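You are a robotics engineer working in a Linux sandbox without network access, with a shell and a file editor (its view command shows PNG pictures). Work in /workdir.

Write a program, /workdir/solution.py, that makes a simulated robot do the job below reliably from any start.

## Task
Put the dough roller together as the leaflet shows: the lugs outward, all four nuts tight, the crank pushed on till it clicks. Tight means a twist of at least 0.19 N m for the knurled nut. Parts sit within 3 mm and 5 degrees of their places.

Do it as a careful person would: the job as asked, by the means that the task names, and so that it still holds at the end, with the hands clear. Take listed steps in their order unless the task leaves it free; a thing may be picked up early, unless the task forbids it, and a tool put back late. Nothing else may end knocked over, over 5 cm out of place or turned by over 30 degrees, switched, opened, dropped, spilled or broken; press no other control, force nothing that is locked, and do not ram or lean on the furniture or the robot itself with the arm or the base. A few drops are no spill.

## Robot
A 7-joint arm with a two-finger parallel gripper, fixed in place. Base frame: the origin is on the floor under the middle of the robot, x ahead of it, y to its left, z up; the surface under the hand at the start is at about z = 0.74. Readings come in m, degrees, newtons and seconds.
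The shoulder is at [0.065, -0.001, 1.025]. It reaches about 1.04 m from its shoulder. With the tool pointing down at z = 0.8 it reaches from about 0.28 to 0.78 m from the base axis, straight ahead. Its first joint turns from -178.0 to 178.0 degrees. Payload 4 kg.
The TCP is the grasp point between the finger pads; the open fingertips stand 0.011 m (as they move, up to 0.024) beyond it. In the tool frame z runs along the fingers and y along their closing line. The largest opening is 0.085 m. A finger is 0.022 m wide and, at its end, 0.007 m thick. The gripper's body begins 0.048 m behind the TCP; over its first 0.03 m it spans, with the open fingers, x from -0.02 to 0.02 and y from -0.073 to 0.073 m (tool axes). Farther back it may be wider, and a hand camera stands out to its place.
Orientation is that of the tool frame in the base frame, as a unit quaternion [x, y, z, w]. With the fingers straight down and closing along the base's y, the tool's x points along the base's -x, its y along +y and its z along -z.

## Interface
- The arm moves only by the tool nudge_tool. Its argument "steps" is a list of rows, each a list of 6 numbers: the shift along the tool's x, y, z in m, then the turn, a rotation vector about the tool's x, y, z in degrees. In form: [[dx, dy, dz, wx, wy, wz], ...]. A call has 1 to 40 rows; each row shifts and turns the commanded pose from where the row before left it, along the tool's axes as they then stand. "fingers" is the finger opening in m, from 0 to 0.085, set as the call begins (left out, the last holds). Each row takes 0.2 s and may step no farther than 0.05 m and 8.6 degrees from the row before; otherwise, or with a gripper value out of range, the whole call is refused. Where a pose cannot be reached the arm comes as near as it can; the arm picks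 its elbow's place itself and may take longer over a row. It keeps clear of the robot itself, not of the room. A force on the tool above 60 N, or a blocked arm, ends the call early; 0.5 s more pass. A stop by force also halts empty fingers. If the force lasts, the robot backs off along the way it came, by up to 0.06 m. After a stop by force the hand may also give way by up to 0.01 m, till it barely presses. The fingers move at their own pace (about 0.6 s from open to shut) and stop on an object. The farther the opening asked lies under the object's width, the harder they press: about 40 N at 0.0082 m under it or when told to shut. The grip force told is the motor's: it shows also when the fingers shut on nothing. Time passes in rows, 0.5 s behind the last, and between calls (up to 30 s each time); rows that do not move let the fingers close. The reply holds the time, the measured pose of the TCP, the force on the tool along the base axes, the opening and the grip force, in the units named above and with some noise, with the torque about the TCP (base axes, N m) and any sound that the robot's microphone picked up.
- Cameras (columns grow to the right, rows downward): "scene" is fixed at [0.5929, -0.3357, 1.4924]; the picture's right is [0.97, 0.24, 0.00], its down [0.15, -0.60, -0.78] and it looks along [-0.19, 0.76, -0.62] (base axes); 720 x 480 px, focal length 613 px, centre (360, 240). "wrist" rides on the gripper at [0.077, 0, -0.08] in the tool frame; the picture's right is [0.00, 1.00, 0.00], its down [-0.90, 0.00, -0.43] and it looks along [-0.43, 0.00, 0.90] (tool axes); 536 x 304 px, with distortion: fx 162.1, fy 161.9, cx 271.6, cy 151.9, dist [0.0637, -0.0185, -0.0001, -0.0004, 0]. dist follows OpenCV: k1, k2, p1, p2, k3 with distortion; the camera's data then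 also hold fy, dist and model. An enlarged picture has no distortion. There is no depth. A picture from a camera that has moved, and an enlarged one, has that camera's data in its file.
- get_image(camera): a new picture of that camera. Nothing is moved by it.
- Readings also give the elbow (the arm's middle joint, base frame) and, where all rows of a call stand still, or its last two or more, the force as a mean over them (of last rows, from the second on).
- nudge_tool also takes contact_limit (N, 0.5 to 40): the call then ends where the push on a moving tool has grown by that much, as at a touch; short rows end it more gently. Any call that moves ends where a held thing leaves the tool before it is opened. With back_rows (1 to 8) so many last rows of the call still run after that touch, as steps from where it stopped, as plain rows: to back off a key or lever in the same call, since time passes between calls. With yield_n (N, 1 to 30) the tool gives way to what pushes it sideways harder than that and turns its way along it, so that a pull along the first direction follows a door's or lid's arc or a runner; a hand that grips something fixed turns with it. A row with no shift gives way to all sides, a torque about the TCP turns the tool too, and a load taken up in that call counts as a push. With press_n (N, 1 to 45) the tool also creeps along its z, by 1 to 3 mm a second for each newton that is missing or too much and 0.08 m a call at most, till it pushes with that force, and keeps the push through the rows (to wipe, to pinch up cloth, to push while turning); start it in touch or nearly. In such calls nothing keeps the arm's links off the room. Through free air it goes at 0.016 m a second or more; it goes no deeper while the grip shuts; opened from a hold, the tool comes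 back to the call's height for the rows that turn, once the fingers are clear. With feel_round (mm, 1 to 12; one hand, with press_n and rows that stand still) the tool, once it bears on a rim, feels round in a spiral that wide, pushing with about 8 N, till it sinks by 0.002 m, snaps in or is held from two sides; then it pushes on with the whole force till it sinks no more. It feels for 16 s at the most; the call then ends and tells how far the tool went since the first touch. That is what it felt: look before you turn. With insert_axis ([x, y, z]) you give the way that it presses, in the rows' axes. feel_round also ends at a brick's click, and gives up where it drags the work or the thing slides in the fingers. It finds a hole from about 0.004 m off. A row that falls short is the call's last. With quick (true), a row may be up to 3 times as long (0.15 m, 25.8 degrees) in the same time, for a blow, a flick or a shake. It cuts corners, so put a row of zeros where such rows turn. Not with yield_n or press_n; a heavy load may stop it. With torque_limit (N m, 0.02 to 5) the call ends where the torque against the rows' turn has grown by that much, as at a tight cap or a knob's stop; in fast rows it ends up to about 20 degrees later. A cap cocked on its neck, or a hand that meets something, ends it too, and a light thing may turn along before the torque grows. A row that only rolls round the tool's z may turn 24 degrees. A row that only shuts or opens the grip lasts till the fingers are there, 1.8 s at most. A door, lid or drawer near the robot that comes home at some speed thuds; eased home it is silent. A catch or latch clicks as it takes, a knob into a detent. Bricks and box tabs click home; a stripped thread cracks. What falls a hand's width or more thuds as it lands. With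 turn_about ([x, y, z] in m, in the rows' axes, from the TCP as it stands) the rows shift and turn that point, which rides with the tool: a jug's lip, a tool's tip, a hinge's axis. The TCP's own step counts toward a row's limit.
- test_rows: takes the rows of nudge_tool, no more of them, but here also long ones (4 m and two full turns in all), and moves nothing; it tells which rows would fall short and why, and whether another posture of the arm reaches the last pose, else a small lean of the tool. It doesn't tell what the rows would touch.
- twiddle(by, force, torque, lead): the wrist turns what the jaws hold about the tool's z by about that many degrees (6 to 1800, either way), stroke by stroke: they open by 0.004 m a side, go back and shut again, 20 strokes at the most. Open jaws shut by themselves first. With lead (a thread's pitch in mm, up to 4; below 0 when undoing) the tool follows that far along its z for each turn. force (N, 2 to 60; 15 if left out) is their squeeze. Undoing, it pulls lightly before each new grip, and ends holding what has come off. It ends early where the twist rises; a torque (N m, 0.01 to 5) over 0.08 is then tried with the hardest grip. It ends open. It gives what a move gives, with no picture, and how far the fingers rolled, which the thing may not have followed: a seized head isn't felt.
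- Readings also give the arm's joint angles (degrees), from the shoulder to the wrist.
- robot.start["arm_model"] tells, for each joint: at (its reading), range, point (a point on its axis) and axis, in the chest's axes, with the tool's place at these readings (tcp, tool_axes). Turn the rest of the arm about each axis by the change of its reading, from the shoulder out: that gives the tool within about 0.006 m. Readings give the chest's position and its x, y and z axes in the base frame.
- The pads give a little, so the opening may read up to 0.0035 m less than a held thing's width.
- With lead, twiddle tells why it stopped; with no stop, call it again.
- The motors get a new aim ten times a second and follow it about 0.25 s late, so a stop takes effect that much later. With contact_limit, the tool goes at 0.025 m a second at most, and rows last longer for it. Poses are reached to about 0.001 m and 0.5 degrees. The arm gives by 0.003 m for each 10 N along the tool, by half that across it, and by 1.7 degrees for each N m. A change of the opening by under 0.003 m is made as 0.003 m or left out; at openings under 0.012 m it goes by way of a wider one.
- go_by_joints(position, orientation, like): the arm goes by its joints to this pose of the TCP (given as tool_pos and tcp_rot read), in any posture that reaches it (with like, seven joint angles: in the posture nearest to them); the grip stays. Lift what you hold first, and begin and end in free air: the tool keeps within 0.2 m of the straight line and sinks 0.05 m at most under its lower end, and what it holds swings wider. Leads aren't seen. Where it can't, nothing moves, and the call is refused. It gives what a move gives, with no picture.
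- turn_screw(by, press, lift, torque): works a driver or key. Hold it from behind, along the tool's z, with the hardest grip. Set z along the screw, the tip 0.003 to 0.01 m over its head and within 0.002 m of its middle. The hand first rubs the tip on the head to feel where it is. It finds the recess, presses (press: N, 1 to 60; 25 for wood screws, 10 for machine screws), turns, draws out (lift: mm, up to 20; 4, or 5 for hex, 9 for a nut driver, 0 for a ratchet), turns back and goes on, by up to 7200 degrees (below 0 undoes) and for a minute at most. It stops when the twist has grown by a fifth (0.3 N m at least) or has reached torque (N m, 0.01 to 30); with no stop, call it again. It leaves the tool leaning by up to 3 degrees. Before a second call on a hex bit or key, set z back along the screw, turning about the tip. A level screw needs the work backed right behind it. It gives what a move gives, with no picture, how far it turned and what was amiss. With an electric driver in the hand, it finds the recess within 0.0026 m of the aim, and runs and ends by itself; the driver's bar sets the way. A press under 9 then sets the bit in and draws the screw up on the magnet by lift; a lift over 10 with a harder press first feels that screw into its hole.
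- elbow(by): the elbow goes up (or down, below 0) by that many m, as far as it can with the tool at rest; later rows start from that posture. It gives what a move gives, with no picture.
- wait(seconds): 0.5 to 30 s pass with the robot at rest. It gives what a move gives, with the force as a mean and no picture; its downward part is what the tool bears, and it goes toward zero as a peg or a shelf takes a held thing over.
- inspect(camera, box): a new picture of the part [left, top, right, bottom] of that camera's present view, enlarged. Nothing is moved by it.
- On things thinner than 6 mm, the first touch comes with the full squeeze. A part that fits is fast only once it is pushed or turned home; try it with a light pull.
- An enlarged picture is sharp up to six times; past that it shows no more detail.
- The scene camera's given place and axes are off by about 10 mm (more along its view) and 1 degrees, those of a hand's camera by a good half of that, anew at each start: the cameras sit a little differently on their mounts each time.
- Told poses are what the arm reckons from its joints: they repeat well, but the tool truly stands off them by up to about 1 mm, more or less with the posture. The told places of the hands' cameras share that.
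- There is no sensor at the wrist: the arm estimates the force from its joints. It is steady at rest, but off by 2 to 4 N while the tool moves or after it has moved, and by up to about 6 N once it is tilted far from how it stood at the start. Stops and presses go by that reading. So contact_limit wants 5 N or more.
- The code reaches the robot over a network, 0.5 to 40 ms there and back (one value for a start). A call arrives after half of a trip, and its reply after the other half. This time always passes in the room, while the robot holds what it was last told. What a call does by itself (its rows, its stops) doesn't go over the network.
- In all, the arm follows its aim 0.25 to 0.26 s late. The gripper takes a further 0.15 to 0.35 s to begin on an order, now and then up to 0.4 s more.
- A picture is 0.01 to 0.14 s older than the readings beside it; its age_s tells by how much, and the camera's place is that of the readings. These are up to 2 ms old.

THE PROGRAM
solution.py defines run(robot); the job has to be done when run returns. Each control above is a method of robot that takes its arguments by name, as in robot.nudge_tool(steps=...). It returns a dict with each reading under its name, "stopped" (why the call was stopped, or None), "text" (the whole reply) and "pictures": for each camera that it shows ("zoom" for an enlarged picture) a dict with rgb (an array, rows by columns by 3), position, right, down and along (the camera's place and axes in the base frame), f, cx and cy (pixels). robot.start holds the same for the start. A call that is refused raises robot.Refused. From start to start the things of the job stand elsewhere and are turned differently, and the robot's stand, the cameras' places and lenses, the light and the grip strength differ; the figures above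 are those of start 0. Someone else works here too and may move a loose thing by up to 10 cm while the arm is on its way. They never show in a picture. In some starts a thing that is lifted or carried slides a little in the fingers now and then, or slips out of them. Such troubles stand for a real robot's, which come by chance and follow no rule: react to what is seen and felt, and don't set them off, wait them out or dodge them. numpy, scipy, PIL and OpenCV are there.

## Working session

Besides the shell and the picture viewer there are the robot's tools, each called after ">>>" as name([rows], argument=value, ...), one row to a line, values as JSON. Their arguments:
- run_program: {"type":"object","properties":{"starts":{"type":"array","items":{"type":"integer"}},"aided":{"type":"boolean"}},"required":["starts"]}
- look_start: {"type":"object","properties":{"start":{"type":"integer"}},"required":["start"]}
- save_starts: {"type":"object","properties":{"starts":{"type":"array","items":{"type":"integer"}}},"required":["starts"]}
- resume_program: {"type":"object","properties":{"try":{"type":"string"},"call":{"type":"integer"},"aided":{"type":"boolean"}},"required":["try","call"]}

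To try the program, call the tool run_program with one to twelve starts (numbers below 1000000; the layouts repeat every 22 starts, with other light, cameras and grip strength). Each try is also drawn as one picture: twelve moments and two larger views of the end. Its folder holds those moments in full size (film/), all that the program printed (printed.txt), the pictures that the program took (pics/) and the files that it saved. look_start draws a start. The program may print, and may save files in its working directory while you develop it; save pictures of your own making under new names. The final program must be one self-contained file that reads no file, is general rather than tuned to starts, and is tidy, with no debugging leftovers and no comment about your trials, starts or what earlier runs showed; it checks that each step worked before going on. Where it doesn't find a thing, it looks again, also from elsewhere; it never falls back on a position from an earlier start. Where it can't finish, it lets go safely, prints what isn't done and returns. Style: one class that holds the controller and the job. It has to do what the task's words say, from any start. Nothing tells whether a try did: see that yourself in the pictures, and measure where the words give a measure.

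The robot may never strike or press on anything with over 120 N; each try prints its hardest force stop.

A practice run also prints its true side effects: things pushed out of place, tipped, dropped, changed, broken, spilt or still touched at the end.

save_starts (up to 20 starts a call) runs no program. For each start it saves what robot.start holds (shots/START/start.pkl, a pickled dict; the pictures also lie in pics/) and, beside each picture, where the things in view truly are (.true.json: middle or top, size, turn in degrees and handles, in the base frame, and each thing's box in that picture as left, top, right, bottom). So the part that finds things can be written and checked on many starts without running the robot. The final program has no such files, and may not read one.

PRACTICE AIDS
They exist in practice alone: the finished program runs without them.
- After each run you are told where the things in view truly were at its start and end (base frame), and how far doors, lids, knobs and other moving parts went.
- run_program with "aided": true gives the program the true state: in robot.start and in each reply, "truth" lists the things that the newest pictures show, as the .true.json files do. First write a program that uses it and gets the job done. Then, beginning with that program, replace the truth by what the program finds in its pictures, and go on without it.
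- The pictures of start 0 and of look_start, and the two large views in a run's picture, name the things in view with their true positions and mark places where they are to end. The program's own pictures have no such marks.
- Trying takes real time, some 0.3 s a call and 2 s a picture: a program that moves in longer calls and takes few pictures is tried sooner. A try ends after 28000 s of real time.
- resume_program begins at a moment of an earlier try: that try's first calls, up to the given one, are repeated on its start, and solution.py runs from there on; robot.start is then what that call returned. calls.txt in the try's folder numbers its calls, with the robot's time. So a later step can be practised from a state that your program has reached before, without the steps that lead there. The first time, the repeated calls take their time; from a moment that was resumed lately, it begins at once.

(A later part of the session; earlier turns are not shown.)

```bash
cd /workdir && sed -n 1,500p src/f_job.py
```

```text
# ---------------------------------------------------------------- the job

STEPS = ("bush", "driving roller", "spacer", "idle roller", "pressure block", "bridge", "nut", "crank")
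# Patches of colour that may be parts: colour, least and most area, kinds.
PATCHES = (("pale", 2.5e-3, 2.5e-2, tuple(ROLLERS)), ("pale", 2e-4, 4e-3, ("spacer",)),
           ("green", 2.5e-4, 4e-3, ("bridge", "crank")), ("brass", 2e-4, 3e-3, ("bush",)),
           ("red", 2e-4, 3e-3, ("pressure block",)), ("black", 1.3e-4, 1.6e-3, ("nut",)))
# Spots to look at in a search, in the frame's axes.
STATIONS = ((-0.3, -0.03), (0.28, -0.03), (0.12, 0.22), (0.0, -0.17), (-0.14, 0.17), (0.36, 0.2), (-0.42, -0.16),
            (0.36, -0.17))
# Ways in which a part may have slid in the fingers (mm, mm, degrees).
SLIDES = [(across, along, pitch) for across, along in ((0, 0), (0, 6), (-6, 2), (6, 2)) for pitch in (-14, 0, 14)]
CRUISE = 0.33  # the height over the table at which the hand travels
AMPLE = 6 * MM  # room enough round the hand
SURE = 0.45  # the least mark of a fit that counts as a part
PITCH, THREAD = 1 * MM, 6.4 * MM  # a nut's travel for each turn, and in all
TIGHT = 0.19  # N m


def thing(kind, pose, askew=False):
    return Record(kind=kind, shape=shape_of(kind), pose=pose, askew=askew, regrips=0)


def doubt(kinds):
    """How far the middle of a part may lie from that of its patch of colour."""
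    return 0.06 if kinds[0] in ROLLERS or "crank" in kinds else 0.025


def place_for(pose, entry=0.025 * UP, cost=0.0, seat=None, turning=False, steady=True):
    """Where a part may be let go, the way in (backward from there), and the seat in which it then ends."""
    return Record(pose=pose, entry=entry, cost=cost, seat=seat, turning=turning, steady=steady)


class DoughRollerJob:
    """Controller and job. A step that goes wrong raises RuntimeError; the part is then tried anew."""

    def __init__(self, robot):
        self.robot = robot
        self.arm = measure_arm(robot.start)
        self.frame, self.fixed, self.loose, self.held = None, [], [], None
        self.ground = []  # spots where the table is known to be
        self.way = []  # the tool poses by which the hand gets back up into free air
        self.put = None  # the plan for the seat last aimed at
        self.mishap = None  # where a part was lost
        self.bad_grips, self.unfound, self.clicked = [], set(), False
        self.read(robot.start)
        self.lens = robot.start["pictures"]["wrist"]
        self.camera = inverse(self.tool) @ make_view(self.lens).told
        self.mount = np.eye(4)
        self.table, self.table_colour = 0.74, None

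    # ------------------------------------------------------------ moving

    def read(self, reply):
        """Takes in the readings of a call; tells why the call stopped early, if it did."""
        self.reply = reply
        for line in reply["text"].splitlines():
            if line.startswith("heard"):
                self.clicked = "pop" not in line and (self.clicked or "snap" in line or "click" in line)
        self.tool = shift(*reply["tool_pos"])
        self.tool[:3, :3] = Rotation.from_quat(reply["tcp_rot"]).as_matrix()
        self.aim = self.tool
        if self.held and reply["opening"] / MM < self.held.grip.least - 6:
            part, self.held = self.held, None
            self.mishap = self.tool[:3, 3] * (1, 1, 0) + self.table * UP
            if self.put and gap(self.tool, self.put.loaded[1])[0] > 0.1:
                self.put = None
            self.set_fingers(part.grip.width)
            raise RuntimeError(f"the {part.kind} has left the fingers")
        return reply["stopped"]

    def follow(self, poses, step=0.03, **options):
        """Moves the tool through these poses; tells why it stopped early, if it did.

        Rows count from the commanded pose, which is not told: aim is a running guess at it.
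        """
        path = [self.aim]
        for pose in poses:
            path += between(path[-1], pose, step)
        moves = [inverse(a) @ b for a, b in zip(path, path[1:])]
        rows = [[*map(float, move[:3, 3]), *map(float, np.degrees(rotation_vector(move)))] for move in moves]
        for first in range(0, len(rows), 40):
            stop = self.read(self.robot.nudge_tool(steps=rows[first:first + 40], **options))
            if stop:
                return stop
        distance, angle = gap(path[-1], self.tool)
        if distance < 0.003 and angle < 1.5:
            self.aim = blend(path[-1], self.tool, 0.45)
        return None

    def move(self, poses, step=0.03, **options):
        """Moves through free air, and checks that the tool got there."""
        stop = self.follow(poses, step, **options)
        distance, angle = gap(self.tool, poses[-1])
        if distance > (0.003 if stop else 0.01) or angle > 4:
            raise RuntimeError(f"the hand did not get where it was to go ({stop})")

    def set_fingers(self, opening):
        aim = self.aim
        self.read(self.robot.nudge_tool(steps=[[0.0] * 6], fingers=float(min(opening, 85) * MM)))
        self.aim = aim

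    def leave(self):
        """Goes up the rest of the way that the hand is on."""
        if len(self.way) > 1:
            ahead = 1 + int(np.argmin([min(gap(pose, self.tool)[0] for pose in between(a, b, 0.003))
                                       for a, b in zip(self.way, self.way[1:])]))
            if ahead == 1 and gap(self.tool, self.way[1])[0] > 0.004:
                self.move([self.way[1]], 0.01)
            if len(self.way) > 2:
                self.move(self.way[max(ahead, 2):])
        self.way = []

    def back_out(self):
        """Gets the hand into free air after a mishap: by the way it came, or else straight up."""
        for attempt in range(4):
            try:
                if attempt >= 2:
                    self.way, rise = [], max(0.0, self.table + CRUISE - self.tool[2, 3])
                    self.follow([shift(z=rise) @ self.tool], contact_limit=15)
                return self.leave()
            except (RuntimeError, self.robot.Refused) as trouble:
                print(f"backing out: {trouble}")

    def hop(self, pose, joints, halvings=3):
        """Goes to a pose by the joints; where that is refused, by way of the posture halfway there."""
        try:
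            return self.read(self.robot.go_by_joints(
                position=pose[:3, 3].tolist(), orientation=Rotation.from_matrix(pose[:3, :3]).as_quat().tolist(),
                like=joints.tolist()))
        except self.robot.Refused:
            if not halvings:
                return self.follow([pose])
        middle = (joints + self.reply["joint angles"]) / 2
        while middle[1] > -30 and tool_at(self.arm, middle)[2, 3] < self.table + CRUISE:
            middle[1] -= 2
        return self.hop(tool_at(self.arm, middle), middle, halvings - 1) or self.hop(pose, joints, halvings - 1)

    def fly(self, way):
        """Goes to the top of a way."""
        self.leave()
        top, joints = way[-1], posture(self.arm, way[-1])
        if np.abs(joints - self.reply["joint angles"]).max() > 5:
            stop = self.hop(top, joints)
            if stop or gap(self.tool, top)[0] > 0.03:
                raise RuntimeError(f"the arm did not get across ({stop})")

    def descend(self, way, until=1):
        """Goes down a way, to its last stretch."""
        self.way = way
        if len(way) > until:
            self.move(way[until:][::-1])

    def carry_low(self, way):
        """Brings the held part to a way near over the table, so that it cannot fall far; tells if it found a route."""
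        part = self.held
        bodies = [(hand_shape(round(part.grip.width)), np.eye(4)), (part.shape, inverse(part.grip.pose))]
        route = low_route(self.arm, self.tool, way[2], bodies, self.obstacles(), self.table + LOW + 0.025 * part.askew,
                          partial(peril, self.frame.pose, ConvexHull(np.array(self.ground)).equations))
        if route is None:
            return False
        try:
            for first in range(0, len(route), 10):
                self.move(route[first:first + 10])
                if abs(self.reply["joint angles"][2]) > 8:
                    self.read(self.robot.elbow(by=0.1))
        finally:
            up = self.plan_way(self.tool, [[]], part.grip.width)
            self.way = up.poses if up else route + way[3:]
        return True

    def go_before(self, way):
        """Goes to the beginning of a way's last stretch, from anywhere."""
        distance, angle = gap(self.tool, way[1])
        if distance < 0.02 and angle < 15 or self.held and self.way and self.carry_low(way):
            self.way = way
            self.move([way[1]], 0.004)
        else:
            self.fly(way)
            self.descend(way)

    def settle(self, pose, back):
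        """Comes to a pose again and again from a little way back, till the joints' friction is made up for."""
        for _ in range(5):
            self.move([shift(*back * 0.006) @ pose, pose], 0.002)
            miss = self.tool[:3, 3] - pose[:3, 3]
            if np.linalg.norm(np.cross(miss, back)) < 0.35 * MM and gap(self.tool, pose)[1] < 0.35:
                break

    # ------------------------------------------------------------ planning

    def obstacles(self, but=None):
        return [(item.shape, item.pose) for item in self.fixed + self.loose if item is not but]

    def plan_way(self, tool, choices, opening, but=None, load=None, beside=None):
        """The roomiest way up from a tool pose that begins with one of these choices of legs.

        load rides on the tool and must be clear after the first leg; beside stays where it is.
        """
        hand, obstacles = hand_shape(round(opening)), self.obstacles(but)
        best = None
        for legs in choices:
            poses = way_up(self.arm, tool, legs, self.table + CRUISE)
            if poses is None or lowest(hand, tool) < self.table + MM:
                continue
            if beside and room_along(self.arm, poses[:3], [(hand, np.eye(4))], [beside], MM) < min(
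                    0.4 * MM, clearance(hand, tool, [beside]) - 0.2 * MM):
                continue
            room = room_along(self.arm, poses, [(hand, np.eye(4))], obstacles, AMPLE)
            if room < (0.1 * MM if self.held else MM) or (best and room <= best.room):
                continue
            if load and room_along(self.arm, poses[1:], [load], obstacles, 2 * MM) < MM:
                continue
            best = Record(poses=poses, room=room, cost=1.2 * ((AMPLE - room) / MM) ** 2)
            if room >= AMPLE:
                break
        return best

    def plan_call(self, part, grip, place, slacks, lift=None, retreat=None):
        """The ways of the empty and of the loaded hand to a part that lies, or is to lie, at place.

        slacks are by how much the empty fingers may be wider than the part (mm), the preferred first;
        lift and retreat prescribe the first legs of the loaded and of the empty hand.
        """
        tool = place @ grip.pose
        back = -tool[:3, 2]
        taken = part is self.held
        if not taken and clearance(hand_shape(round(grip.width + 4)), tool, [(part.shape, place)], 2 * MM) < 1.5 * MM:
            return None
        lifts = [lift] if lift else [[0.04 * UP], [0.012 * UP, 0.12 * back], [0.09 * UP]]
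        retreats = [retreat] if retreat else [[0.055 * back], [0.055 * UP], [0.055 * back, 0.08 * back]]
        loaded = self.plan_way(tool, lifts, grip.width, part, load=(part.shape, inverse(grip.pose)))
        for slack in slacks if loaded else ():
            empty = self.plan_way(tool, retreats, grip.width + slack, part, beside=(part.shape, place))
            if empty:
                return Record(place=place, grip=grip, tool=tool, loaded=loaded.poses, empty=empty.poses,
                              opening=grip.width + slack, cost=max(loaded.cost, empty.cost) + slacks[0] - slack)
        return None

    def room_for(self, part, grip):
        """How much room the hand has where it takes hold of a lying part."""
        return clearance(hand_shape(round(grip.width + 6)), part.pose @ grip.pose, self.obstacles(part), AMPLE)

    def reluctance(self, tool):
        """The cost of taking hold with the tool in this pose: more, where a grip like it has failed."""
        gaps = [gap(tool, other) for other in self.bad_grips]
        return strain(self.arm, tool) + 25 * sum(distance < 0.005 and angle < 12 for distance, angle in gaps)

    def effort(self, place, grip):
        tool = place.pose @ grip.pose
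        rise = rise_for(grip.width, tool, self.table)
        return rise if rise == np.inf else strain(self.arm, tool, place.turning) + place.cost + 2 * rise / MM

    def plan_put(self, part, grip, goal, bound=np.inf):
        """The best way to bring a part in this grip to one of the goal's places."""
        best = None
        costs = [self.effort(place, grip) for place in goal]
        for rank, k in enumerate(np.argsort(costs)):
            if costs[k] >= bound - 1 or rank > (5 if best else 12):
                break
            rise = rise_for(grip.width, goal[k].pose @ grip.pose, self.table)
            call = self.plan_call(part, grip, shift(z=rise) @ goal[k].pose, (6,), [goal[k].entry])
            if call and call.cost + costs[k] < bound:
                best, call.goal = call, goal[k]
                bound = best.cost = call.cost + costs[k]
        return best

    def plan_carry(self, part, goal, bound=np.inf):
        """The best grip for taking a lying part to the goal."""
        best = None
        final = goal[0].seat is not None
        grips = [grip for grip in grips_for(part.kind, part.pose, self.table, part.askew) if grip.fits or not final]
        near = [grip.cost + 8 * grip.skew * final + self.reluctance(part.pose @ grip.pose) for grip in grips]
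        far = [min(self.effort(place, grip) for place in goal) if cost < np.inf else np.inf
               for grip, cost in zip(grips, near)]
        patience = 400
        for k in np.argsort(np.add(near, far)):
            if near[k] + far[k] >= bound or patience < 0:
                break
            if not best and self.room_for(part, grips[k]) < MM:
                continue
            patience -= 1
            pick = self.plan_call(part, grips[k], part.pose, (12, 6))
            if pick:
                cost = near[k] + pick.cost
                put = self.plan_put(part, grips[k], goal, bound - cost)
                if put:
                    best = Record(part=part, grip=grips[k], pick=pick, goal=goal, final=final, cost=cost + put.cost)
                    bound, patience = best.cost - 3, max(30, 4 * best.cost)
        return best

    def seat_goal(self, kind, pose, entry):
        """The places in which a part counts as seated; if need be, a block slides the last bit by itself."""
        entry = self.frame.pose[:3, :3] @ np.array(entry) * MM
        seats = [self.frame.pose @ pose @ twin for twin in twins(kind)]
        return [place_for(shift(z=short) @ seat, entry - short * UP, short and 35 + short / MM, seat, kind == "nut")
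                for seat in seats for short in ((0, 0.007, 0.014) if kind in ("bush", "spacer") else (0,))]

    def free_stands(self, part):
        """Roomy places on the table, among those where things have been seen standing, each turned every way."""
        hull = ConvexHull(np.array(self.ground)).equations
        grid = np.array([(x, y, 0) for x in np.arange(-0.5, 0.5, 0.025) for y in np.arange(-0.3, 0.3, 0.025)])
        spots = carry(self.frame.pose, grid)
        spots = spots[(spots[:, :2] @ hull[:, :2].T + hull[:, 2]).max(1) < 0.01 - 0.5 * part.shape.radius]
        room = np.min([np.linalg.norm(spots[:, None, :2] - carry(pose, shape.probes[::3])[None, :, :2], axis=2).min(1)
                       - (0.04 if shape.high[2] > 0.1 else 0) for shape, pose in self.obstacles(part)], axis=0)
        room -= part.shape.radius
        reach = np.linalg.norm(spots[:, :2] - self.arm.shoulder[:2], axis=1)
        costs = 60 * abs(reach - 0.5) + 400 * np.maximum(0, 0.05 - room)
        chosen = []
        for k in np.argsort(costs):
            if room[k] > 0 and all(np.linalg.norm(spots[k] - other) > 0.07 for other, _ in chosen):
                chosen.append((spots[k], costs[k]))
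        return [(shift(*spot) @ turn("z", yaw), cost) for spot, cost in chosen[:5] for yaw in range(0, 360, 20)]

    def rest_goal(self, part):
        """Where to set a part down in any of its rests, or else turned as it is; a roller goes into the cradle."""
        if part.kind in ROLLERS:
            others = [(item.shape, item.pose) for item in self.loose if item is not part]
            lanes = [item.pose @ shift(0, side * CRADLE_LANE * MM, CRADLE_AXIS * MM) @ turn("z", yaw)
                     for item in self.fixed if item.kind == "cradle" for side in (-1, 1) for yaw in (0, 180)]
            return [place_for(lane @ twin, cost=300) for lane in lanes
                    if clearance(part.shape, lane, others) > 0 for twin in twins(part.kind)]
        now = self.tool @ inverse(part.grip.pose) if part is self.held else part.pose
        return [place_for(stand @ rest, cost=cost + 300 + 30 * rank, steady=False)
                for stand, cost in self.free_stands(part)
                for rank, rest in enumerate(rests(part.kind) + [grounded(part.shape, now)])]

    def stages(self, part, stands, rest, onward):
        """The places in one rest from which a part can be taken on by one of these (grip, cost)."""
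        places, obstacles = [], self.obstacles(part)
        for stand, cost in stands:
            ranked = sorted((strain(self.arm, stand @ rest @ grip.pose) + more, k)
                            for k, (grip, more) in enumerate(onward))
            for total, k in ranked[:4]:
                grip = onward[k][0]
                if total < np.inf and clearance(hand_shape(round(grip.width + 12)), stand @ rest @ grip.pose,
                                                obstacles) > AMPLE:
                    places.append(place_for(stand @ rest, cost=cost + total))
                    break
        return places

    def regrip_goals(self, part, seat):
        """Where to set a part down for a new grip: upright, so that it can go on to its seat; or turned halfway."""
        upright, *others = rests(part.kind)
        stands, table = self.free_stands(part), shift(z=self.table)
        options = [grip for grip in grips_for(part.kind, table @ upright, self.table) if grip.fits]
        hopes = [grip.cost + 8 * grip.skew + min(self.effort(place, grip) for place in seat) for grip in options]
        finals = []
        for k in np.argsort(hopes):
            if hopes[k] >= min([cost + 8 for _, cost in finals], default=np.inf) or len(finals) > 30:
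                break
            put = self.plan_put(part, options[k], seat)
            if put:
                finals.append((options[k], options[k].cost + 8 * options[k].skew + put.cost))
        halfway = []
        for rest in others if part.pose[2, 2] < 0.9 else ():
            onward = [(grip, grip.cost + 200) for grip in grips_for(part.kind, table @ rest, self.table)
                      if rise_for(grip.width, table @ upright @ grip.pose, self.table) < np.inf]
            halfway += self.stages(part, stands, rest, onward)
        return [goal for goal in (self.stages(part, stands, upright, finals), halfway) if goal]

    def plan_rescue(self, part):
        """The roomiest grip, however slight, on a part in a tight place, to get it out and set it down in the open."""
        obstacles, goal = self.obstacles(part), self.rest_goal(part)
        grips = [grip for grip in grips_for(part.kind, part.pose, self.table, askew=True, anyhow=True)
                 if self.reluctance(part.pose @ grip.pose) < 25]
        rooms = [self.room_for(part, grip) / MM for grip in grips]
        order = np.argsort([0.2 * grip.cost - room for grip, room in zip(grips, rooms)])
        grips = [grips[k] for k in order if rooms[k] > 1] if goal else []
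        for wriggling, grip in [(False, grip) for grip in grips[:300]] + [(True, grip) for grip in grips[:20]]:
            legs = wriggle(self.arm, part, grip, obstacles) if wriggling else None
            pick = (legs or not wriggling) and self.plan_call(part, grip, part.pose, (6,), legs, legs)
            if pick and self.plan_put(part, grip, goal):
                return Record(part=part, grip=grip, pick=pick, goal=goal, final=False, cost=pick.cost)
        return None

    def choose(self, kind, seat):
        """A near part of a kind and its grip: straight to the seat if that goes well, else to a new grip."""
        parts = sorted((part for part in self.loose if part.kind == kind),
                       key=lambda part: gap(part.pose, seat[0].pose)[0])
        best = None
        for part in parts:
            best = self.plan_carry(part, seat, best.cost - 8 if best else np.inf) or best
        if best is None or best.cost > 40 and not any(part.regrips for part in parts):
            for part in parts:
                for goal in self.regrip_goals(part, seat):
                    plan = self.plan_carry(part, goal, best.cost - 10 if best else np.inf)
                    if plan:
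                        best = plan
                        break
        return best or next(filter(None, (self.plan_rescue(part) for part in parts if not part.regrips)), None)

    # ------------------------------------------------------------ looking

    def picture(self, points=None):
        """A picture of the hand camera; given points, the part that shows them, enlarged."""
        if points is None:
            picture = self.robot.get_image(camera="wrist")["pictures"]["wrist"]
        else:
            seen = carry(inverse(self.tool @ self.camera @ self.mount), points)
            rays = np.clip(seen[:, :2] / np.maximum(seen[:, 2:], 0.02), -1.7, 1.7)
            square = (rays ** 2).sum(1, keepdims=True)
            k1, k2 = self.lens["dist"][:2]
            size = np.array(self.lens["rgb"].shape[1::-1], float)
            pixels = np.clip(rays * (1 + k1 * square + k2 * square ** 2) * self.lens["f"]
                             + (self.lens["cx"], self.lens["cy"]), 0, size)
            half = size / 2 * np.clip((np.ptp(pixels, axis=0) / size).max(), 1 / 5.9, 0.98)
            middle = np.clip((pixels.min(0) + pixels.max(0)) / 2, half, size - half)
            window = np.r_[middle - half, middle + half].tolist()
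            picture = self.robot.inspect(camera="wrist", box=window)["pictures"]["zoom"]
        view = paint(make_view(picture), self.table_colour)
        view.pose, view.tool = view.told @ self.mount, view.told @ inverse(self.camera)
        opening = self.held.grip.width if self.held else self.reply["opening"] / MM
        view.hand = (hand_shape(round(opening), False), view.tool)
        view.blockers = [view.hand] + self.obstacles()
        if points is None:
            self.table_colour = view.table
        return view

    def go_and_face(self, point, distance, slopes=(0, 15, 30, 45, -15, -30), bearing=180, spin=0):
        """Points the camera at a point. Bearing (where the camera stands) and spin (where the picture's
        top is) count from the direction away from the robot. Tells whether it got there."""
        outward = heading(point - self.arm.shoulder)
        for slope in slopes:
            along = -(turn("z", outward + bearing) @ turn("y", slope))[:3, 2]
            right = unit(np.cross(along, turn("z", outward + spin)[:3, 0]))
            camera = shift(*point - distance * along)
            camera[:3, :3] = np.column_stack([right, np.cross(along, right), along])
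            tool = camera @ inverse(self.camera)
            free = tool[2, 3] > self.table + 0.24 and np.linalg.norm(tool[:2, 3] - self.arm.shoulder[:2]) > 0.26
            way = free and strain(self.arm, tool) < 30 and self.plan_way(tool, [[]], 85)
            if way:
                try:
                    self.fly(way.poses)
                    self.descend(way.poses, 0)
                    return True
                except (RuntimeError, self.robot.Refused) as trouble:
                    print(f"looking: {trouble}")
                    self.back_out()
        return False

    def spot_frame(self, view):
        """The frame's rough pose in a picture, or None."""
        best = (None, 0.3)
        for middle, area in blobs(view, "green", self.table + 0.06, whole=False)[:3]:
            if area > 3e-3:
                poses = [shift(*middle[:2], self.table) @ turn("z", yaw) for yaw in range(0, 360, 5)]
                best = max(best, locate(shape_of("frame"), [view], poses, 0.13, 0.004)[0], key=lambda fit: fit[1])
        return best[0]

    def find_frame(self):
        """Finds the frame: in the scene picture, else by looking round with the hand camera."""
        for azimuth in (None, 20, 60, -20, 100, -60):
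            if azimuth is None:
                view = paint(make_view(self.robot.get_image(camera="scene")["pictures"]["scene"]))
            elif self.go_and_face(carry(turn("z", azimuth), (0.55, 0, self.table)), 0.48):
                view = self.picture()
            rough = self.spot_frame(view)
            if rough is not None and self.calibrate(rough):
                return
        raise LookupError("the frame was not found")

    def find_leaflet(self):
        """Looks behind the frame for the leaflet, which the hand has to keep clear of."""
        best = (None, 0.2)
        for along in (-0.25, 0, 0.25):
            stand = self.frame.pose @ shift(along, 0.21)
            if best[1] < SURE and self.go_and_face(stand[:3, 3], 0.52, (30, 40, 20)):
                poses = [stand @ shift(x) @ turn("z", yaw) for x in np.arange(-0.16, 0.17, 0.04)
                         for yaw in range(-24, 25, 3)]
                fits = locate(shape_of("leaflet"), [self.picture()], poses, 0.07, 0.005, 6)
                best = max(best, fits[0], key=lambda fit: fit[1])
        if best[0] is not None:
            self.fixed.append(thing("leaflet", best[0]))

    def calibrate(self, rough):
        """Measures the frame, and how the hand camera sits on its mount, from several sides; tells if it could."""
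        shape = shape_of("frame")
        self.go_and_face(carry(rough, shape.middle), 0.36)
        pose = self.spot_frame(self.picture())
        if pose is None:
            return False
        views = []
        for distance, slopes, bearing, spin in ((0.36, (0, 15), 180, 0), (0.36, (35, 25, 15), 110, -30),
                                                (0.3, (5, 15, 25), 200, -100), (0.36, (35, 25, 15), 250, 30),
                                                (0.3, (5, 15, 25), 160, 100), (0.28, (10, 0), 0, 0)):
            if self.go_and_face(carry(pose, shape.middle), distance, slopes, bearing, spin):
                views.append(self.picture(carry(pose, shape.middle + (shape.vertices - shape.middle) * 1.15)))
                views[-1].blockers = [views[-1].hand]

        def place(x, view):
            return pose @ twist(x[:6]), view.told @ twist(x[6:])

        spread = [0.01, 0.01, 0.002, 0.001, 0.001, 0.05] + [0.006] * 3 + [0.012] * 3
        x, share, _ = fit_edges(shape, views, place, spread, np.array([14, 10, 7, 5, 3, 2, 1, 1]) * MM)
        if share < 0.45:
            return False
```

```bash
cd /workdir && sed -n 500,983p src/f_job.py
```

```text
            return False
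        self.frame, self.mount = thing("frame", pose @ twist(x[:6])), twist(x[6:])
        self.fixed.append(self.frame)
        self.table = self.frame.pose[2, 3]
        self.ground = list(carry(self.frame.pose, shape.vertices)[:, :2])
        return True

    def support(self, shape, pose):
        """How far a shape hovers over the table or the things on it; below zero, how far it reaches into them."""
        return min(lowest(shape, pose) - self.table, clearance(shape, pose, self.obstacles()))

    def is_roller(self, kind, pose, views):
        """Whether a roller is of this kind: by its shaft, or where that is hidden, as the only one not yet found."""
        seen = {roller_kind(pose, view) for view in views}
        return kind in seen or seen == {None} and set(self.missing()) & set(ROLLERS) == {kind}

    def recognise(self, kinds, spot, views):
        """Enters the part of one of these kinds that the pictures show near a spot; with one picture, if upright."""
        askew, found = len(views) > 1, []
        for kind in kinds:
            shape = shape_of(kind)
            fits = locate(shape, views, lying_poses(kind, spot, self.table, not askew), doubt(kinds),
                          0.0015 if kind in ROLLERS else 0.0008, 24 if askew else 3, askew)
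            for pose, mark in sorted(fits, key=lambda fit: 30 * askew * abs(self.support(shape, fit[0])) - fit[1]):
                if mark < SURE:
                    continue
                pose = right_way_round(kind, pose, views, askew)
                if (max(in_sight(shape, pose, view) for view in views) > 0.5 and self.support(shape, pose) > -0.005
                        and (kind not in ROLLERS or self.is_roller(kind, pose, views))):
                    found.append((sum(evidence(shape, pose, view, mark) for view in views), thing(kind, pose, askew)))
                    break
        if found:
            self.add(max(found, key=lambda entry: entry[0])[1])

    def picture_for(self, kinds, spot):
        return self.picture(around(spot, doubt(kinds) + max(shape_of(kind).radius for kind in kinds)))

    def look_closely(self, kind, ray):
        """Looks from several sides for a part that lies somewhere along a line of sight, any way up."""
        spot, wide, close = ray[0], [], []
        for slopes, bearing in (((30, 20), 90), ((30, 20), 270), ((0, 15, 30), 180), ((45, 35), 150), ((45, 35), 210)):
            if len(close) < 3 and self.go_and_face(spot, 0.38, slopes, bearing):
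                wide.append(self.picture())
                spot = triangulate(ray, COLOUR_OF[kind], wide)
                close.insert(0, self.picture_for([kind], spot))
        if close:
            self.recognise([kind], spot, close)

    def add(self, part):
        """Enters a part in the list of loose ones; under a roller, looks for the cradle."""
        if any(item.kind == part.kind and gap(item.pose, part.pose)[0] < 0.003 for item in self.loose):
            return
        middle = carry(part.pose, part.shape.middle)
        self.loose = [item for item in self.loose
                      if np.linalg.norm(carry(item.pose, item.shape.middle) - middle) > 0.02] + [part]
        self.ground.append(middle[:2])
        if part.kind in ROLLERS and abs(part.pose[2, 3] - self.table - CRADLE_AXIS * MM) < 0.003:
            view = self.picture(around(middle, 0.17))
            under = shift(*part.pose[:2, 3], self.table) @ turn("z", heading(part.pose[:3, 0]))
            pose, mark = max((fit_lying(shape_of("cradle"), under @ shift(0, side * CRADLE_LANE * MM), [view],
                                        np.array([3, 2, 1]) * MM) for side in (-1, 1)), key=lambda fit: fit[1])
            if mark > 0.3 or not any(item.kind == "cradle" for item in self.fixed):
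                self.fixed = [item for item in self.fixed if item.kind != "cradle"] + [thing("cradle", pose)]

    def scan(self):
        """Brings the list of loose parts up to date with a wide picture, which it gives.

        After a mishap, parts may lie any way up and are left to the closer look of a search.
        """
        view = self.picture()
        self.loose = [part for part in self.loose if not is_missing(part.shape, part.pose, view)]
        for colour, least, most, kinds in PATCHES if self.mishap is None else ():
            tried = []
            while True:
                view.blockers = [view.hand] + self.obstacles()
                spots = [spot for spot, area in blobs(view, colour, self.table + 0.015)
                         if least < area < most and self.within_range(spot, view, tried)]
                if not spots:
                    break
                tried.append(spots[0])
                self.recognise(kinds, spots[0], [self.picture_for(kinds, spots[0])])
        return view

    def within_range(self, spot, view, tried):
        return (np.linalg.norm(spot - self.frame.pose[:3, 3]) < 0.75 and np.linalg.norm(spot - view.pose[:3, 3]) < 0.62
                and all(np.linalg.norm(spot - other) > 0.025 for other in tried))

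    def missing(self):
        """The kinds of which not all parts have been found."""
        known = [item.kind for item in self.fixed + self.loose]
        return [kind for kind in STEPS if known.count(kind) < len(seats_for(kind))]

    def search(self):
        """Looks over the table from one station after another, till no part is missing."""
        self.leave()
        self.set_fingers(85)
        stations = list(carry(self.frame.pose, [(x, y, 0) for x, y in STATIONS]))
        for spin in (0, 80, -80):
            tried = {kind: [] for kind in STEPS}
            for station in stations if self.mishap is None else [self.mishap] + stations:
                if self.missing() and self.go_and_face(station, 0.42, spin=spin):
                    view = self.scan()
                    for kind in self.missing() if self.mishap is not None else ():
                        self.follow_up(kind, view, tried[kind])
            if self.mishap is None:
                self.mishap = stations[0]
        self.unfound = set(self.missing())
        if not self.unfound:
            self.mishap = None

    def follow_up(self, kind, view, tried):
        """Looks closely at the patches in a wide picture that might be a missing part, the likeliest first."""
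        colour, least, most, _ = next(patch for patch in PATCHES if kind in patch[3])
        view.blockers = [view.hand] + self.obstacles()
        middle, eye = self.frame.pose[:3, 3], view.pose[:3, 3]
        spots = [spot for bare, reach in ((0.1, np.inf), (0, 0.3))
                 for spot, area in blobs(view, colour, self.table + 0.01, bare=bare)
                 if 0.5 * least < area < 3 * most and np.linalg.norm(spot - middle) < reach]
        for spot in sorted(spots, key=lambda spot: np.linalg.norm(spot - self.mishap)):
            if kind in self.missing() and self.within_range(spot, view, tried):
                tried.append(spot)
                self.look_closely(kind, np.linspace(spot, spot + (eye - spot) * 0.2 / (eye - spot)[2], 50))

    def sight_lying(self, part):
        """Measures a lying part from close by; tells whether it is still there."""
        middle = carry(part.pose, part.shape.middle)
        view = self.picture(carry(part.pose, part.shape.vertices) * 1.4 - 0.4 * middle)
        view.blockers = [view.hand] + self.obstacles(part)
        pose, mark = fit_lying(part.shape, part.pose, [view], np.array([4, 3, 2, 1, 0.6]) * MM)
        poses = [shift(*middle) @ turn("z", yaw) @ shift(*-middle) @ part.pose for yaw in range(-12, 13, 4)]
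        other, other_mark = locate(part.shape, [view], poses, 0.02, 0.0008, tries=1)[0]
        part.pose = right_way_round(part.kind, other if other_mark > mark + 0.03 else pose, [view])
        return max(mark, other_mark) > 0.35

    def sight_held(self, also=np.zeros((0, 3))):
        """Measures how the held part sits in the fingers, where it may have slid; gives the picture.

        A part that cannot be made out there counts as askew.
        """
        part = self.held
        corners = carry(self.tool @ inverse(part.grip.pose), part.shape.vertices)
        view = self.picture(np.vstack([corners * 1.3 - 0.3 * corners.mean(0), also]))
        pivot = shift(z=(5 + finger_rise(part.grip.width)) * MM)

        def place(x, view):
            return view.tool @ pivot @ twist(x) @ inverse(pivot) @ inverse(part.grip.pose), view.pose

        near = [0.001, 0.0001, 0.001, 0.0005, 0.02, 0.0005]
        wide = [0.005, 0.0001, 0.005, 0.0005, 0.15, 0.0005]
        x, share, _ = fit_edges(part.shape, [view], place, near, np.array([2, 1.5, 1, 0.5, 0.4]) * MM)
        for across, along, pitch in SLIDES:
            other, other_share, _ = fit_edges(part.shape, [view], place, wide, np.array([4, 2.5, 1.5, 0.8, 0.4]) * MM,
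                                              [across * MM, 0, along * MM, 0, np.radians(pitch), 0], most=200)
            if other_share > share + 0.04:
                x, share = other, other_share
        part.askew = share < 0.25
        if not part.askew:
            part.grip.pose = inverse(place(x, view)[0]) @ view.tool
        view.blockers.append((part.shape, view.tool @ inverse(part.grip.pose)))
        return view

    def sight_frame(self, view):
        """The frame's pose as this picture has it."""
        def place(x, view):
            return self.frame.pose @ twist(x), view.pose

        view.blockers = [entry for entry in view.blockers if entry[0] is not self.frame.shape]
        spread = [0.0007] * 3 + [0.001] * 3
        x, _, _ = fit_edges(self.frame.shape, [view], place, spread, np.array([2, 1, 0.6, 0.4]) * MM)
        return place(x, view)[0]

    def sight_put(self, put):
        """Corrects the tool's pose at the seat by a picture of both the held part and the frame."""
        part = self.held
        mouth = carry(self.tool @ inverse(part.grip.pose), part.shape.middle) - 0.01 * unit(put.goal.entry)
        view = self.sight_held(around(mouth, 0.035))
        put.tool = self.sight_frame(view) @ inverse(self.frame.pose) @ put.place @ part.grip.pose

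    def sight_seated(self, kind, put):
        """The part that is in this seat or on its way in, if there is one, and whether it is the wrong way round."""
        shape, seat, back = shape_of(kind), put.goal.seat, unit(put.goal.entry)
        poses = [seat @ twin for twin in twins(kind)] if kind == "crank" else [seat]
        corners = np.vstack([carry(pose, shape.vertices) for pose in poses])
        view = self.picture(np.vstack([corners, around(corners.mean(0) + 0.005 * back, 0.045)]))
        seen = self.sight_frame(view) @ inverse(self.frame.pose)
        view.blockers = [view.hand] + [(other, seen @ pose) for other, pose in self.obstacles()]
        pose = max(poses, key=lambda pose: colour_match(shape, seen @ pose, view))
        play, swing = 0.002 if kind in ROLLERS else 0.0003, 0.1 if kind == "crank" else 0.005
        spread = [play, 0.0003, 0.0003, swing, 0.005, 0.005, 0.002]
        best, least = None, 0.3
        for short in np.arange(0, np.linalg.norm(put.goal.entry), 0.004):
            def place(x, view, short=short):
                return seen @ shift(*back * (short + x[6])) @ pose @ twist(x[:6]), view.pose

            x, share, count = fit_edges(shape, [view], place, spread, np.array([2.5, 1.5, 1, 0.5]) * MM, most=200)
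            mark = np.sqrt(share * colour_match(shape, place(x, view)[0], view)) * count / (count + 10)
            if mark > least:
                best, least = place(x, view)[0], mark + 0.05
        if best is None:
            return None, False
        return thing(kind, inverse(seen) @ best), gap(best, right_way_round(kind, best, [view]))[1] > 90

    # ------------------------------------------------------------ handling

    def grasp(self, part, call):
        """Goes the last stretch down to a part and shuts the fingers on it."""
        grip, way = call.grip, call.empty
        tool = part.pose @ grip.pose
        self.way = [tool, tool @ inverse(way[0]) @ way[1]] + way[2:]
        self.bad_grips.append(tool)
        self.move([self.way[1]])
        if self.follow([tool], 0.005, contact_limit=8):
            self.move([tool], 0.002, contact_limit=8)
        self.set_fingers(0)
        if not grip.least - 4 < self.reply["opening"] / MM < grip.width + 2:
            self.set_fingers(call.opening)
            raise RuntimeError(f"the fingers did not close on the {part.kind} as they should")
        self.bad_grips.pop()
        miss = inverse(tool) @ self.tool
        sits = twist(np.r_[miss[:3, 3], rotation_vector(miss)] * (1, 0, 1, 0, 1, 0))
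        part.grip, self.held = Record(pose=grip.pose @ sits, width=grip.width, least=grip.least), part

    def pick(self, plan):
        """Lifts a part as planned; tells whether it was still there to be taken."""
        part, call = plan.part, plan.pick
        self.fly(call.empty)
        if self.reply["opening"] < 0.08:
            self.set_fingers(85)
        known = list(self.loose)
        self.scan()
        if list(map(id, known)) != list(map(id, self.loose)):
            return False
        self.set_fingers(call.opening)
        self.descend(call.empty)
        there = self.sight_lying(part)
        distance, angle = gap(part.pose, call.place)
        if there and (distance > 0.005 or angle > 5 and part.kind != "nut"):
            return False
        if there:
            if part.kind == "nut":
                part.pose[:3, :3] = call.place[:3, :3]
            self.grasp(part, call)
            self.way = [self.tool, part.pose @ inverse(call.place) @ call.loaded[1]] + call.loaded[2:]
        else:
            self.mishap = part.pose[:3, 3]
        self.loose = [item for item in self.loose if item is not part]
        self.move([self.way[1]], 0.01)
        return there

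    def release(self, put):
        """Opens the fingers a little and draws them off the part."""
        self.held = None
        self.way = [pose @ inverse(put.empty[0]) @ self.tool for pose in put.empty]
        self.set_fingers(put.opening)
        self.move([self.way[1]], 0.01)

    def set_down(self, goals):
        """Sets the held part down at the first of these goals that its grip allows, or else anyhow.

        A part that may come to lie otherwise than planned counts as lost, and will be searched for there.
        """
        part, self.put = self.held, None
        goals = goals + [self.rest_goal(part)]
        put = next(filter(None, (self.plan_put(part, part.grip, goal) for goal in goals)), None)
        if put is None:
            raise RuntimeError(f"there is no way to set the {part.kind} down")
        self.go_before(put.loaded)
        self.follow([shift(z=-0.004) @ put.tool], 0.003, contact_limit=6)
        part.pose, part.regrips = put.goal.pose, part.regrips + 1
        if put.goal.steady and not part.askew:
            self.loose.append(part)
        else:
            self.mishap = part.pose[:3, 3]
        self.release(put)

    def take(self, kind, seat):
        """Ends with a part of this kind in the hand, in a grip that suits the seat."""
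        new_looks = 2
        for _ in range(14):
            if set(self.missing()) - (self.unfound - {kind}):
                self.search()
            plan = self.choose(kind, seat)
            if plan is None:
                stuck = [part for part in self.loose if part.kind == kind]
                if not stuck or not new_looks:
                    break
                self.loose = [part for part in self.loose if part.kind != kind]
                self.mishap, new_looks = stuck[0].pose[:3, 3], new_looks - 1
            elif self.pick(plan):
                if plan.final:
                    return
                self.sight_held()
                self.set_down([plan.goal])
        raise LookupError(f"no {kind} was found that could be taken")

    def line_up(self, seat):
        """Brings the held part before the mouth of its seat; tells whether its grip allows that."""
        part = self.held
        self.sight_held()
        if part.askew:
            return False
        for _ in range(4):
            put = self.plan_put(part, part.grip, seat)
            if put is None:
                return False
            self.put, seat, entry, planned = put, [put.goal], put.goal.entry, put.tool
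            self.go_before(put.loaded)
            self.sight_put(put)
            distance, angle = gap(put.tool, planned)
            if distance < 0.0025 and angle < 2:
                self.way = put.loaded = [put.tool, shift(*entry) @ put.tool] + put.loaded[2:]
                self.settle(put.loaded[1], unit(entry))
                return True
        raise RuntimeError(f"the {part.kind} does not keep still in the fingers")

    def short_of(self, put):
        return (self.tool[:3, 3] - put.tool[:3, 3]) @ unit(put.goal.entry)

    def way_round(self, put):
        """The way to shift a part that has caught: a block outward, a roller off its gear or off its collar."""
        if self.held.kind in ROLLERS:
            return self.frame.pose[:3, 0] * (1 if self.short_of(put) > 0.018 else -1)
        return put.place[:3, 0] * (self.held.kind in BLOCKS)

    def slide_in(self, put, rest=0.0):
        """Moves the part along its way in till it bears, with no more than rest left; feels round if it catches."""
        back = unit(put.goal.entry)
        line = put.tool
        for attempt in range(5):
            if attempt in (1, 3):
                line = shift(*self.way_round(put) * 0.8 * MM) @ line
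                self.follow([shift(*back * (self.short_of(put) + 0.002)) @ line], 0.002)
            elif attempt == 2:
                self.read(self.robot.nudge_tool(steps=[[0.0] * 6] * 3, press_n=8, feel_round=3,
                                                insert_axis=(-back @ self.tool[:3, :3]).tolist()))
                line = shift(*-back * self.short_of(put)) @ self.tool
            if self.short_of(put) > rest - 0.001:
                self.follow([shift(*back * (rest - 0.003)) @ line], 0.004, contact_limit=6)
            if self.short_of(put) < rest + 0.0015:
                return
        raise RuntimeError(f"the {self.held.kind} did not go in")

    def bed_roller(self, put):
        """Lays the roller into its bearings, midway between them, so that the next blocks pass its ends."""
        self.slide_in(put)
        self.sight_put(put)
        axis = self.frame.pose[:3, 0]
        for _ in range(6):
            if abs((self.tool[:3, 3] - put.tool[:3, 3]) @ axis - 0.2 * MM) < 0.35 * MM:
                break
            bedded = shift(*axis * 0.2 * MM) @ put.tool
            self.move([shift(z=0.004) @ bedded, bedded], 0.002)

    def twiddle(self, put, height, degrees, torque):
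        """Turns on the nut that stands so high over its seat; tells whether it resisted as a tight one does."""
        if self.short_of(put) > height + 1.5 * MM:
            self.move([shift(*put.tool[:3, 3] + height * UP - self.tool[:3, 3]) @ self.tool], 0.003)
        stop = self.read(self.robot.twiddle(by=degrees, force=15, torque=torque, lead=PITCH / MM))
        self.way = [pose @ inverse(put.empty[0]) @ self.tool for pose in put.empty]
        slipped = re.search(r"at about ([\d.]+) N m", stop or "")
        if stop and "torque asked" not in stop and not (slipped and float(slipped[1]) > 1.3 * TIGHT):
            raise RuntimeError(f"the nut could not be turned ({stop})")
        return bool(stop)

    def screw_down(self, put):
        """Sets the nut on its thread and turns it till it twice resists with well over the twist called tight."""
        if self.short_of(put) > THREAD + 0.0015:
            self.slide_in(put, THREAD)
        self.held, stops, height = None, 0, self.short_of(put)
        for _ in range(16):
            if self.twiddle(put, height, 360, 1.6 * TIGHT):
                stops += 1 + self.twiddle(put, height, 90, 2.4 * TIGHT)
            if stops >= 2:
                return
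            if self.short_of(put) < -0.004:
                break
            height = max(height - PITCH, -0.5 * MM)
        raise RuntimeError("the nut did not get tight")

    def push(self, way, force):
        """Moves slowly this way till the force has grown by so much; tells whether it did."""
        return bool(self.follow([shift(*way * (6 + force) * MM) @ self.tool], 1.2 * MM, contact_limit=force))

    def press_on(self, put):
        """Pushes the crank on till it clicks, tries it with a light pull and pushes it home again."""
        back = unit(put.goal.entry)
        self.clicked = False
        self.slide_in(put, 0.004)
        for force in (8, 16, 28, 40):
            self.push(-back, force)
            if self.clicked:
                break
        else:
            self.read(self.robot.nudge_tool(steps=[[0.0] * 6] * 10, press_n=45,
                                            insert_axis=(-back @ self.tool[:3, :3]).tolist()))
            self.follow([put.tool], 0.003)
        fast = self.push(back, 6) and self.short_of(put) < 0.005
        self.push(-back, min(40, force + 4))
        if not self.clicked and not (fast and self.short_of(put) < 0.001):
            raise RuntimeError("the crank did not click home")

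    def check_seat(self, kind, driven):
        """Looks whether a part sits in the seat last aimed at; takes hold of one that is only on its way in."""
        put = self.put
        self.set_fingers(put.opening)
        if gap(self.tool, put.empty[1])[0] > 0.02:
            self.go_before(put.empty)
        part, wrong_way = self.sight_seated(kind, put)
        if part is None:
            self.put = None
            return False
        back = unit(put.goal.entry)
        short = (part.pose[:3, 3] - put.goal.seat[:3, 3]) @ back
        wrong_way = wrong_way or kind == "nut" and short < -0.003
        if driven and short < 0.002 and not wrong_way:
            part.pose[:3, 3] = put.goal.seat[:3, 3]
            self.fixed.append(part)
            return True
        part.pose = shift(*back * short) @ put.goal.seat
        self.grasp(part, put)
        self.way = put.loaded
        if wrong_way:
            part.grip.pose = shift(z=COLLAR * MM * (kind == "nut")) @ look_alike(kind) @ part.grip.pose
            raise RuntimeError(f"the {kind} is the wrong way round")
        return False

    def fit(self, kind, pose, entry):
        """Puts one part into its seat, and sees that it is there."""
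        insert = {"nut": self.screw_down, "crank": self.press_on, "driving roller": self.bed_roller,
                  "idle roller": self.bed_roller}.get(kind, self.slide_in)
        self.put, driven = None, False
        for attempt in range(12):
            seat = self.seat_goal(kind, pose @ turn("x", 11.25 * attempt * (kind == "idle roller")), entry)
            try:
                at_seat = self.put and not self.held
                if at_seat and self.check_seat(kind, driven or insert == self.slide_in):
                    return
                driven = False
                if not self.held:
                    at_seat = False
                    self.take(kind, seat)
                if at_seat or self.line_up(seat):
                    insert(self.put)
                    driven = True
                    self.release(self.put)
                else:
                    self.set_down(self.regrip_goals(self.held, seat))
            except (RuntimeError, self.robot.Refused) as trouble:
                print(f"{kind}: {trouble}")
                self.back_out()
        raise LookupError(f"no way was found to fit the {kind}")

    def let_go(self):
        """Puts down what the hand holds: at a free spot, else on whatever lies under it."""
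        try:
            self.set_down([])
        except (RuntimeError, self.robot.Refused) as trouble:
            print(f"letting go: {trouble}")
            self.back_out()
        if self.held:
            self.held, self.way = None, [shift(z=self.table - self.tool[2, 3]) @ self.tool, self.tool]
            self.follow(self.way[:1], contact_limit=6)
            self.set_fingers(self.reply["opening"] / MM + 12)

    def run(self):
        try:
            self.find_frame()
            self.find_leaflet()
            for kind in STEPS:
                for pose, entry in seats_for(kind):
                    self.fit(kind, pose, entry)
            print("The dough roller is put together.")
        except Exception as trouble:
            fitted = [item.kind for item in self.fixed]
            left = {kind: len(seats_for(kind)) - fitted.count(kind) for kind in STEPS}
            print(f"Not finished: {trouble}. Still to fit:",
                  ", ".join(f"{count} x {kind}" for kind, count in left.items() if count))
            if self.held:
                self.let_go()
        self.back_out()


def run(robot):
    DoughRollerJob(robot).run()
```

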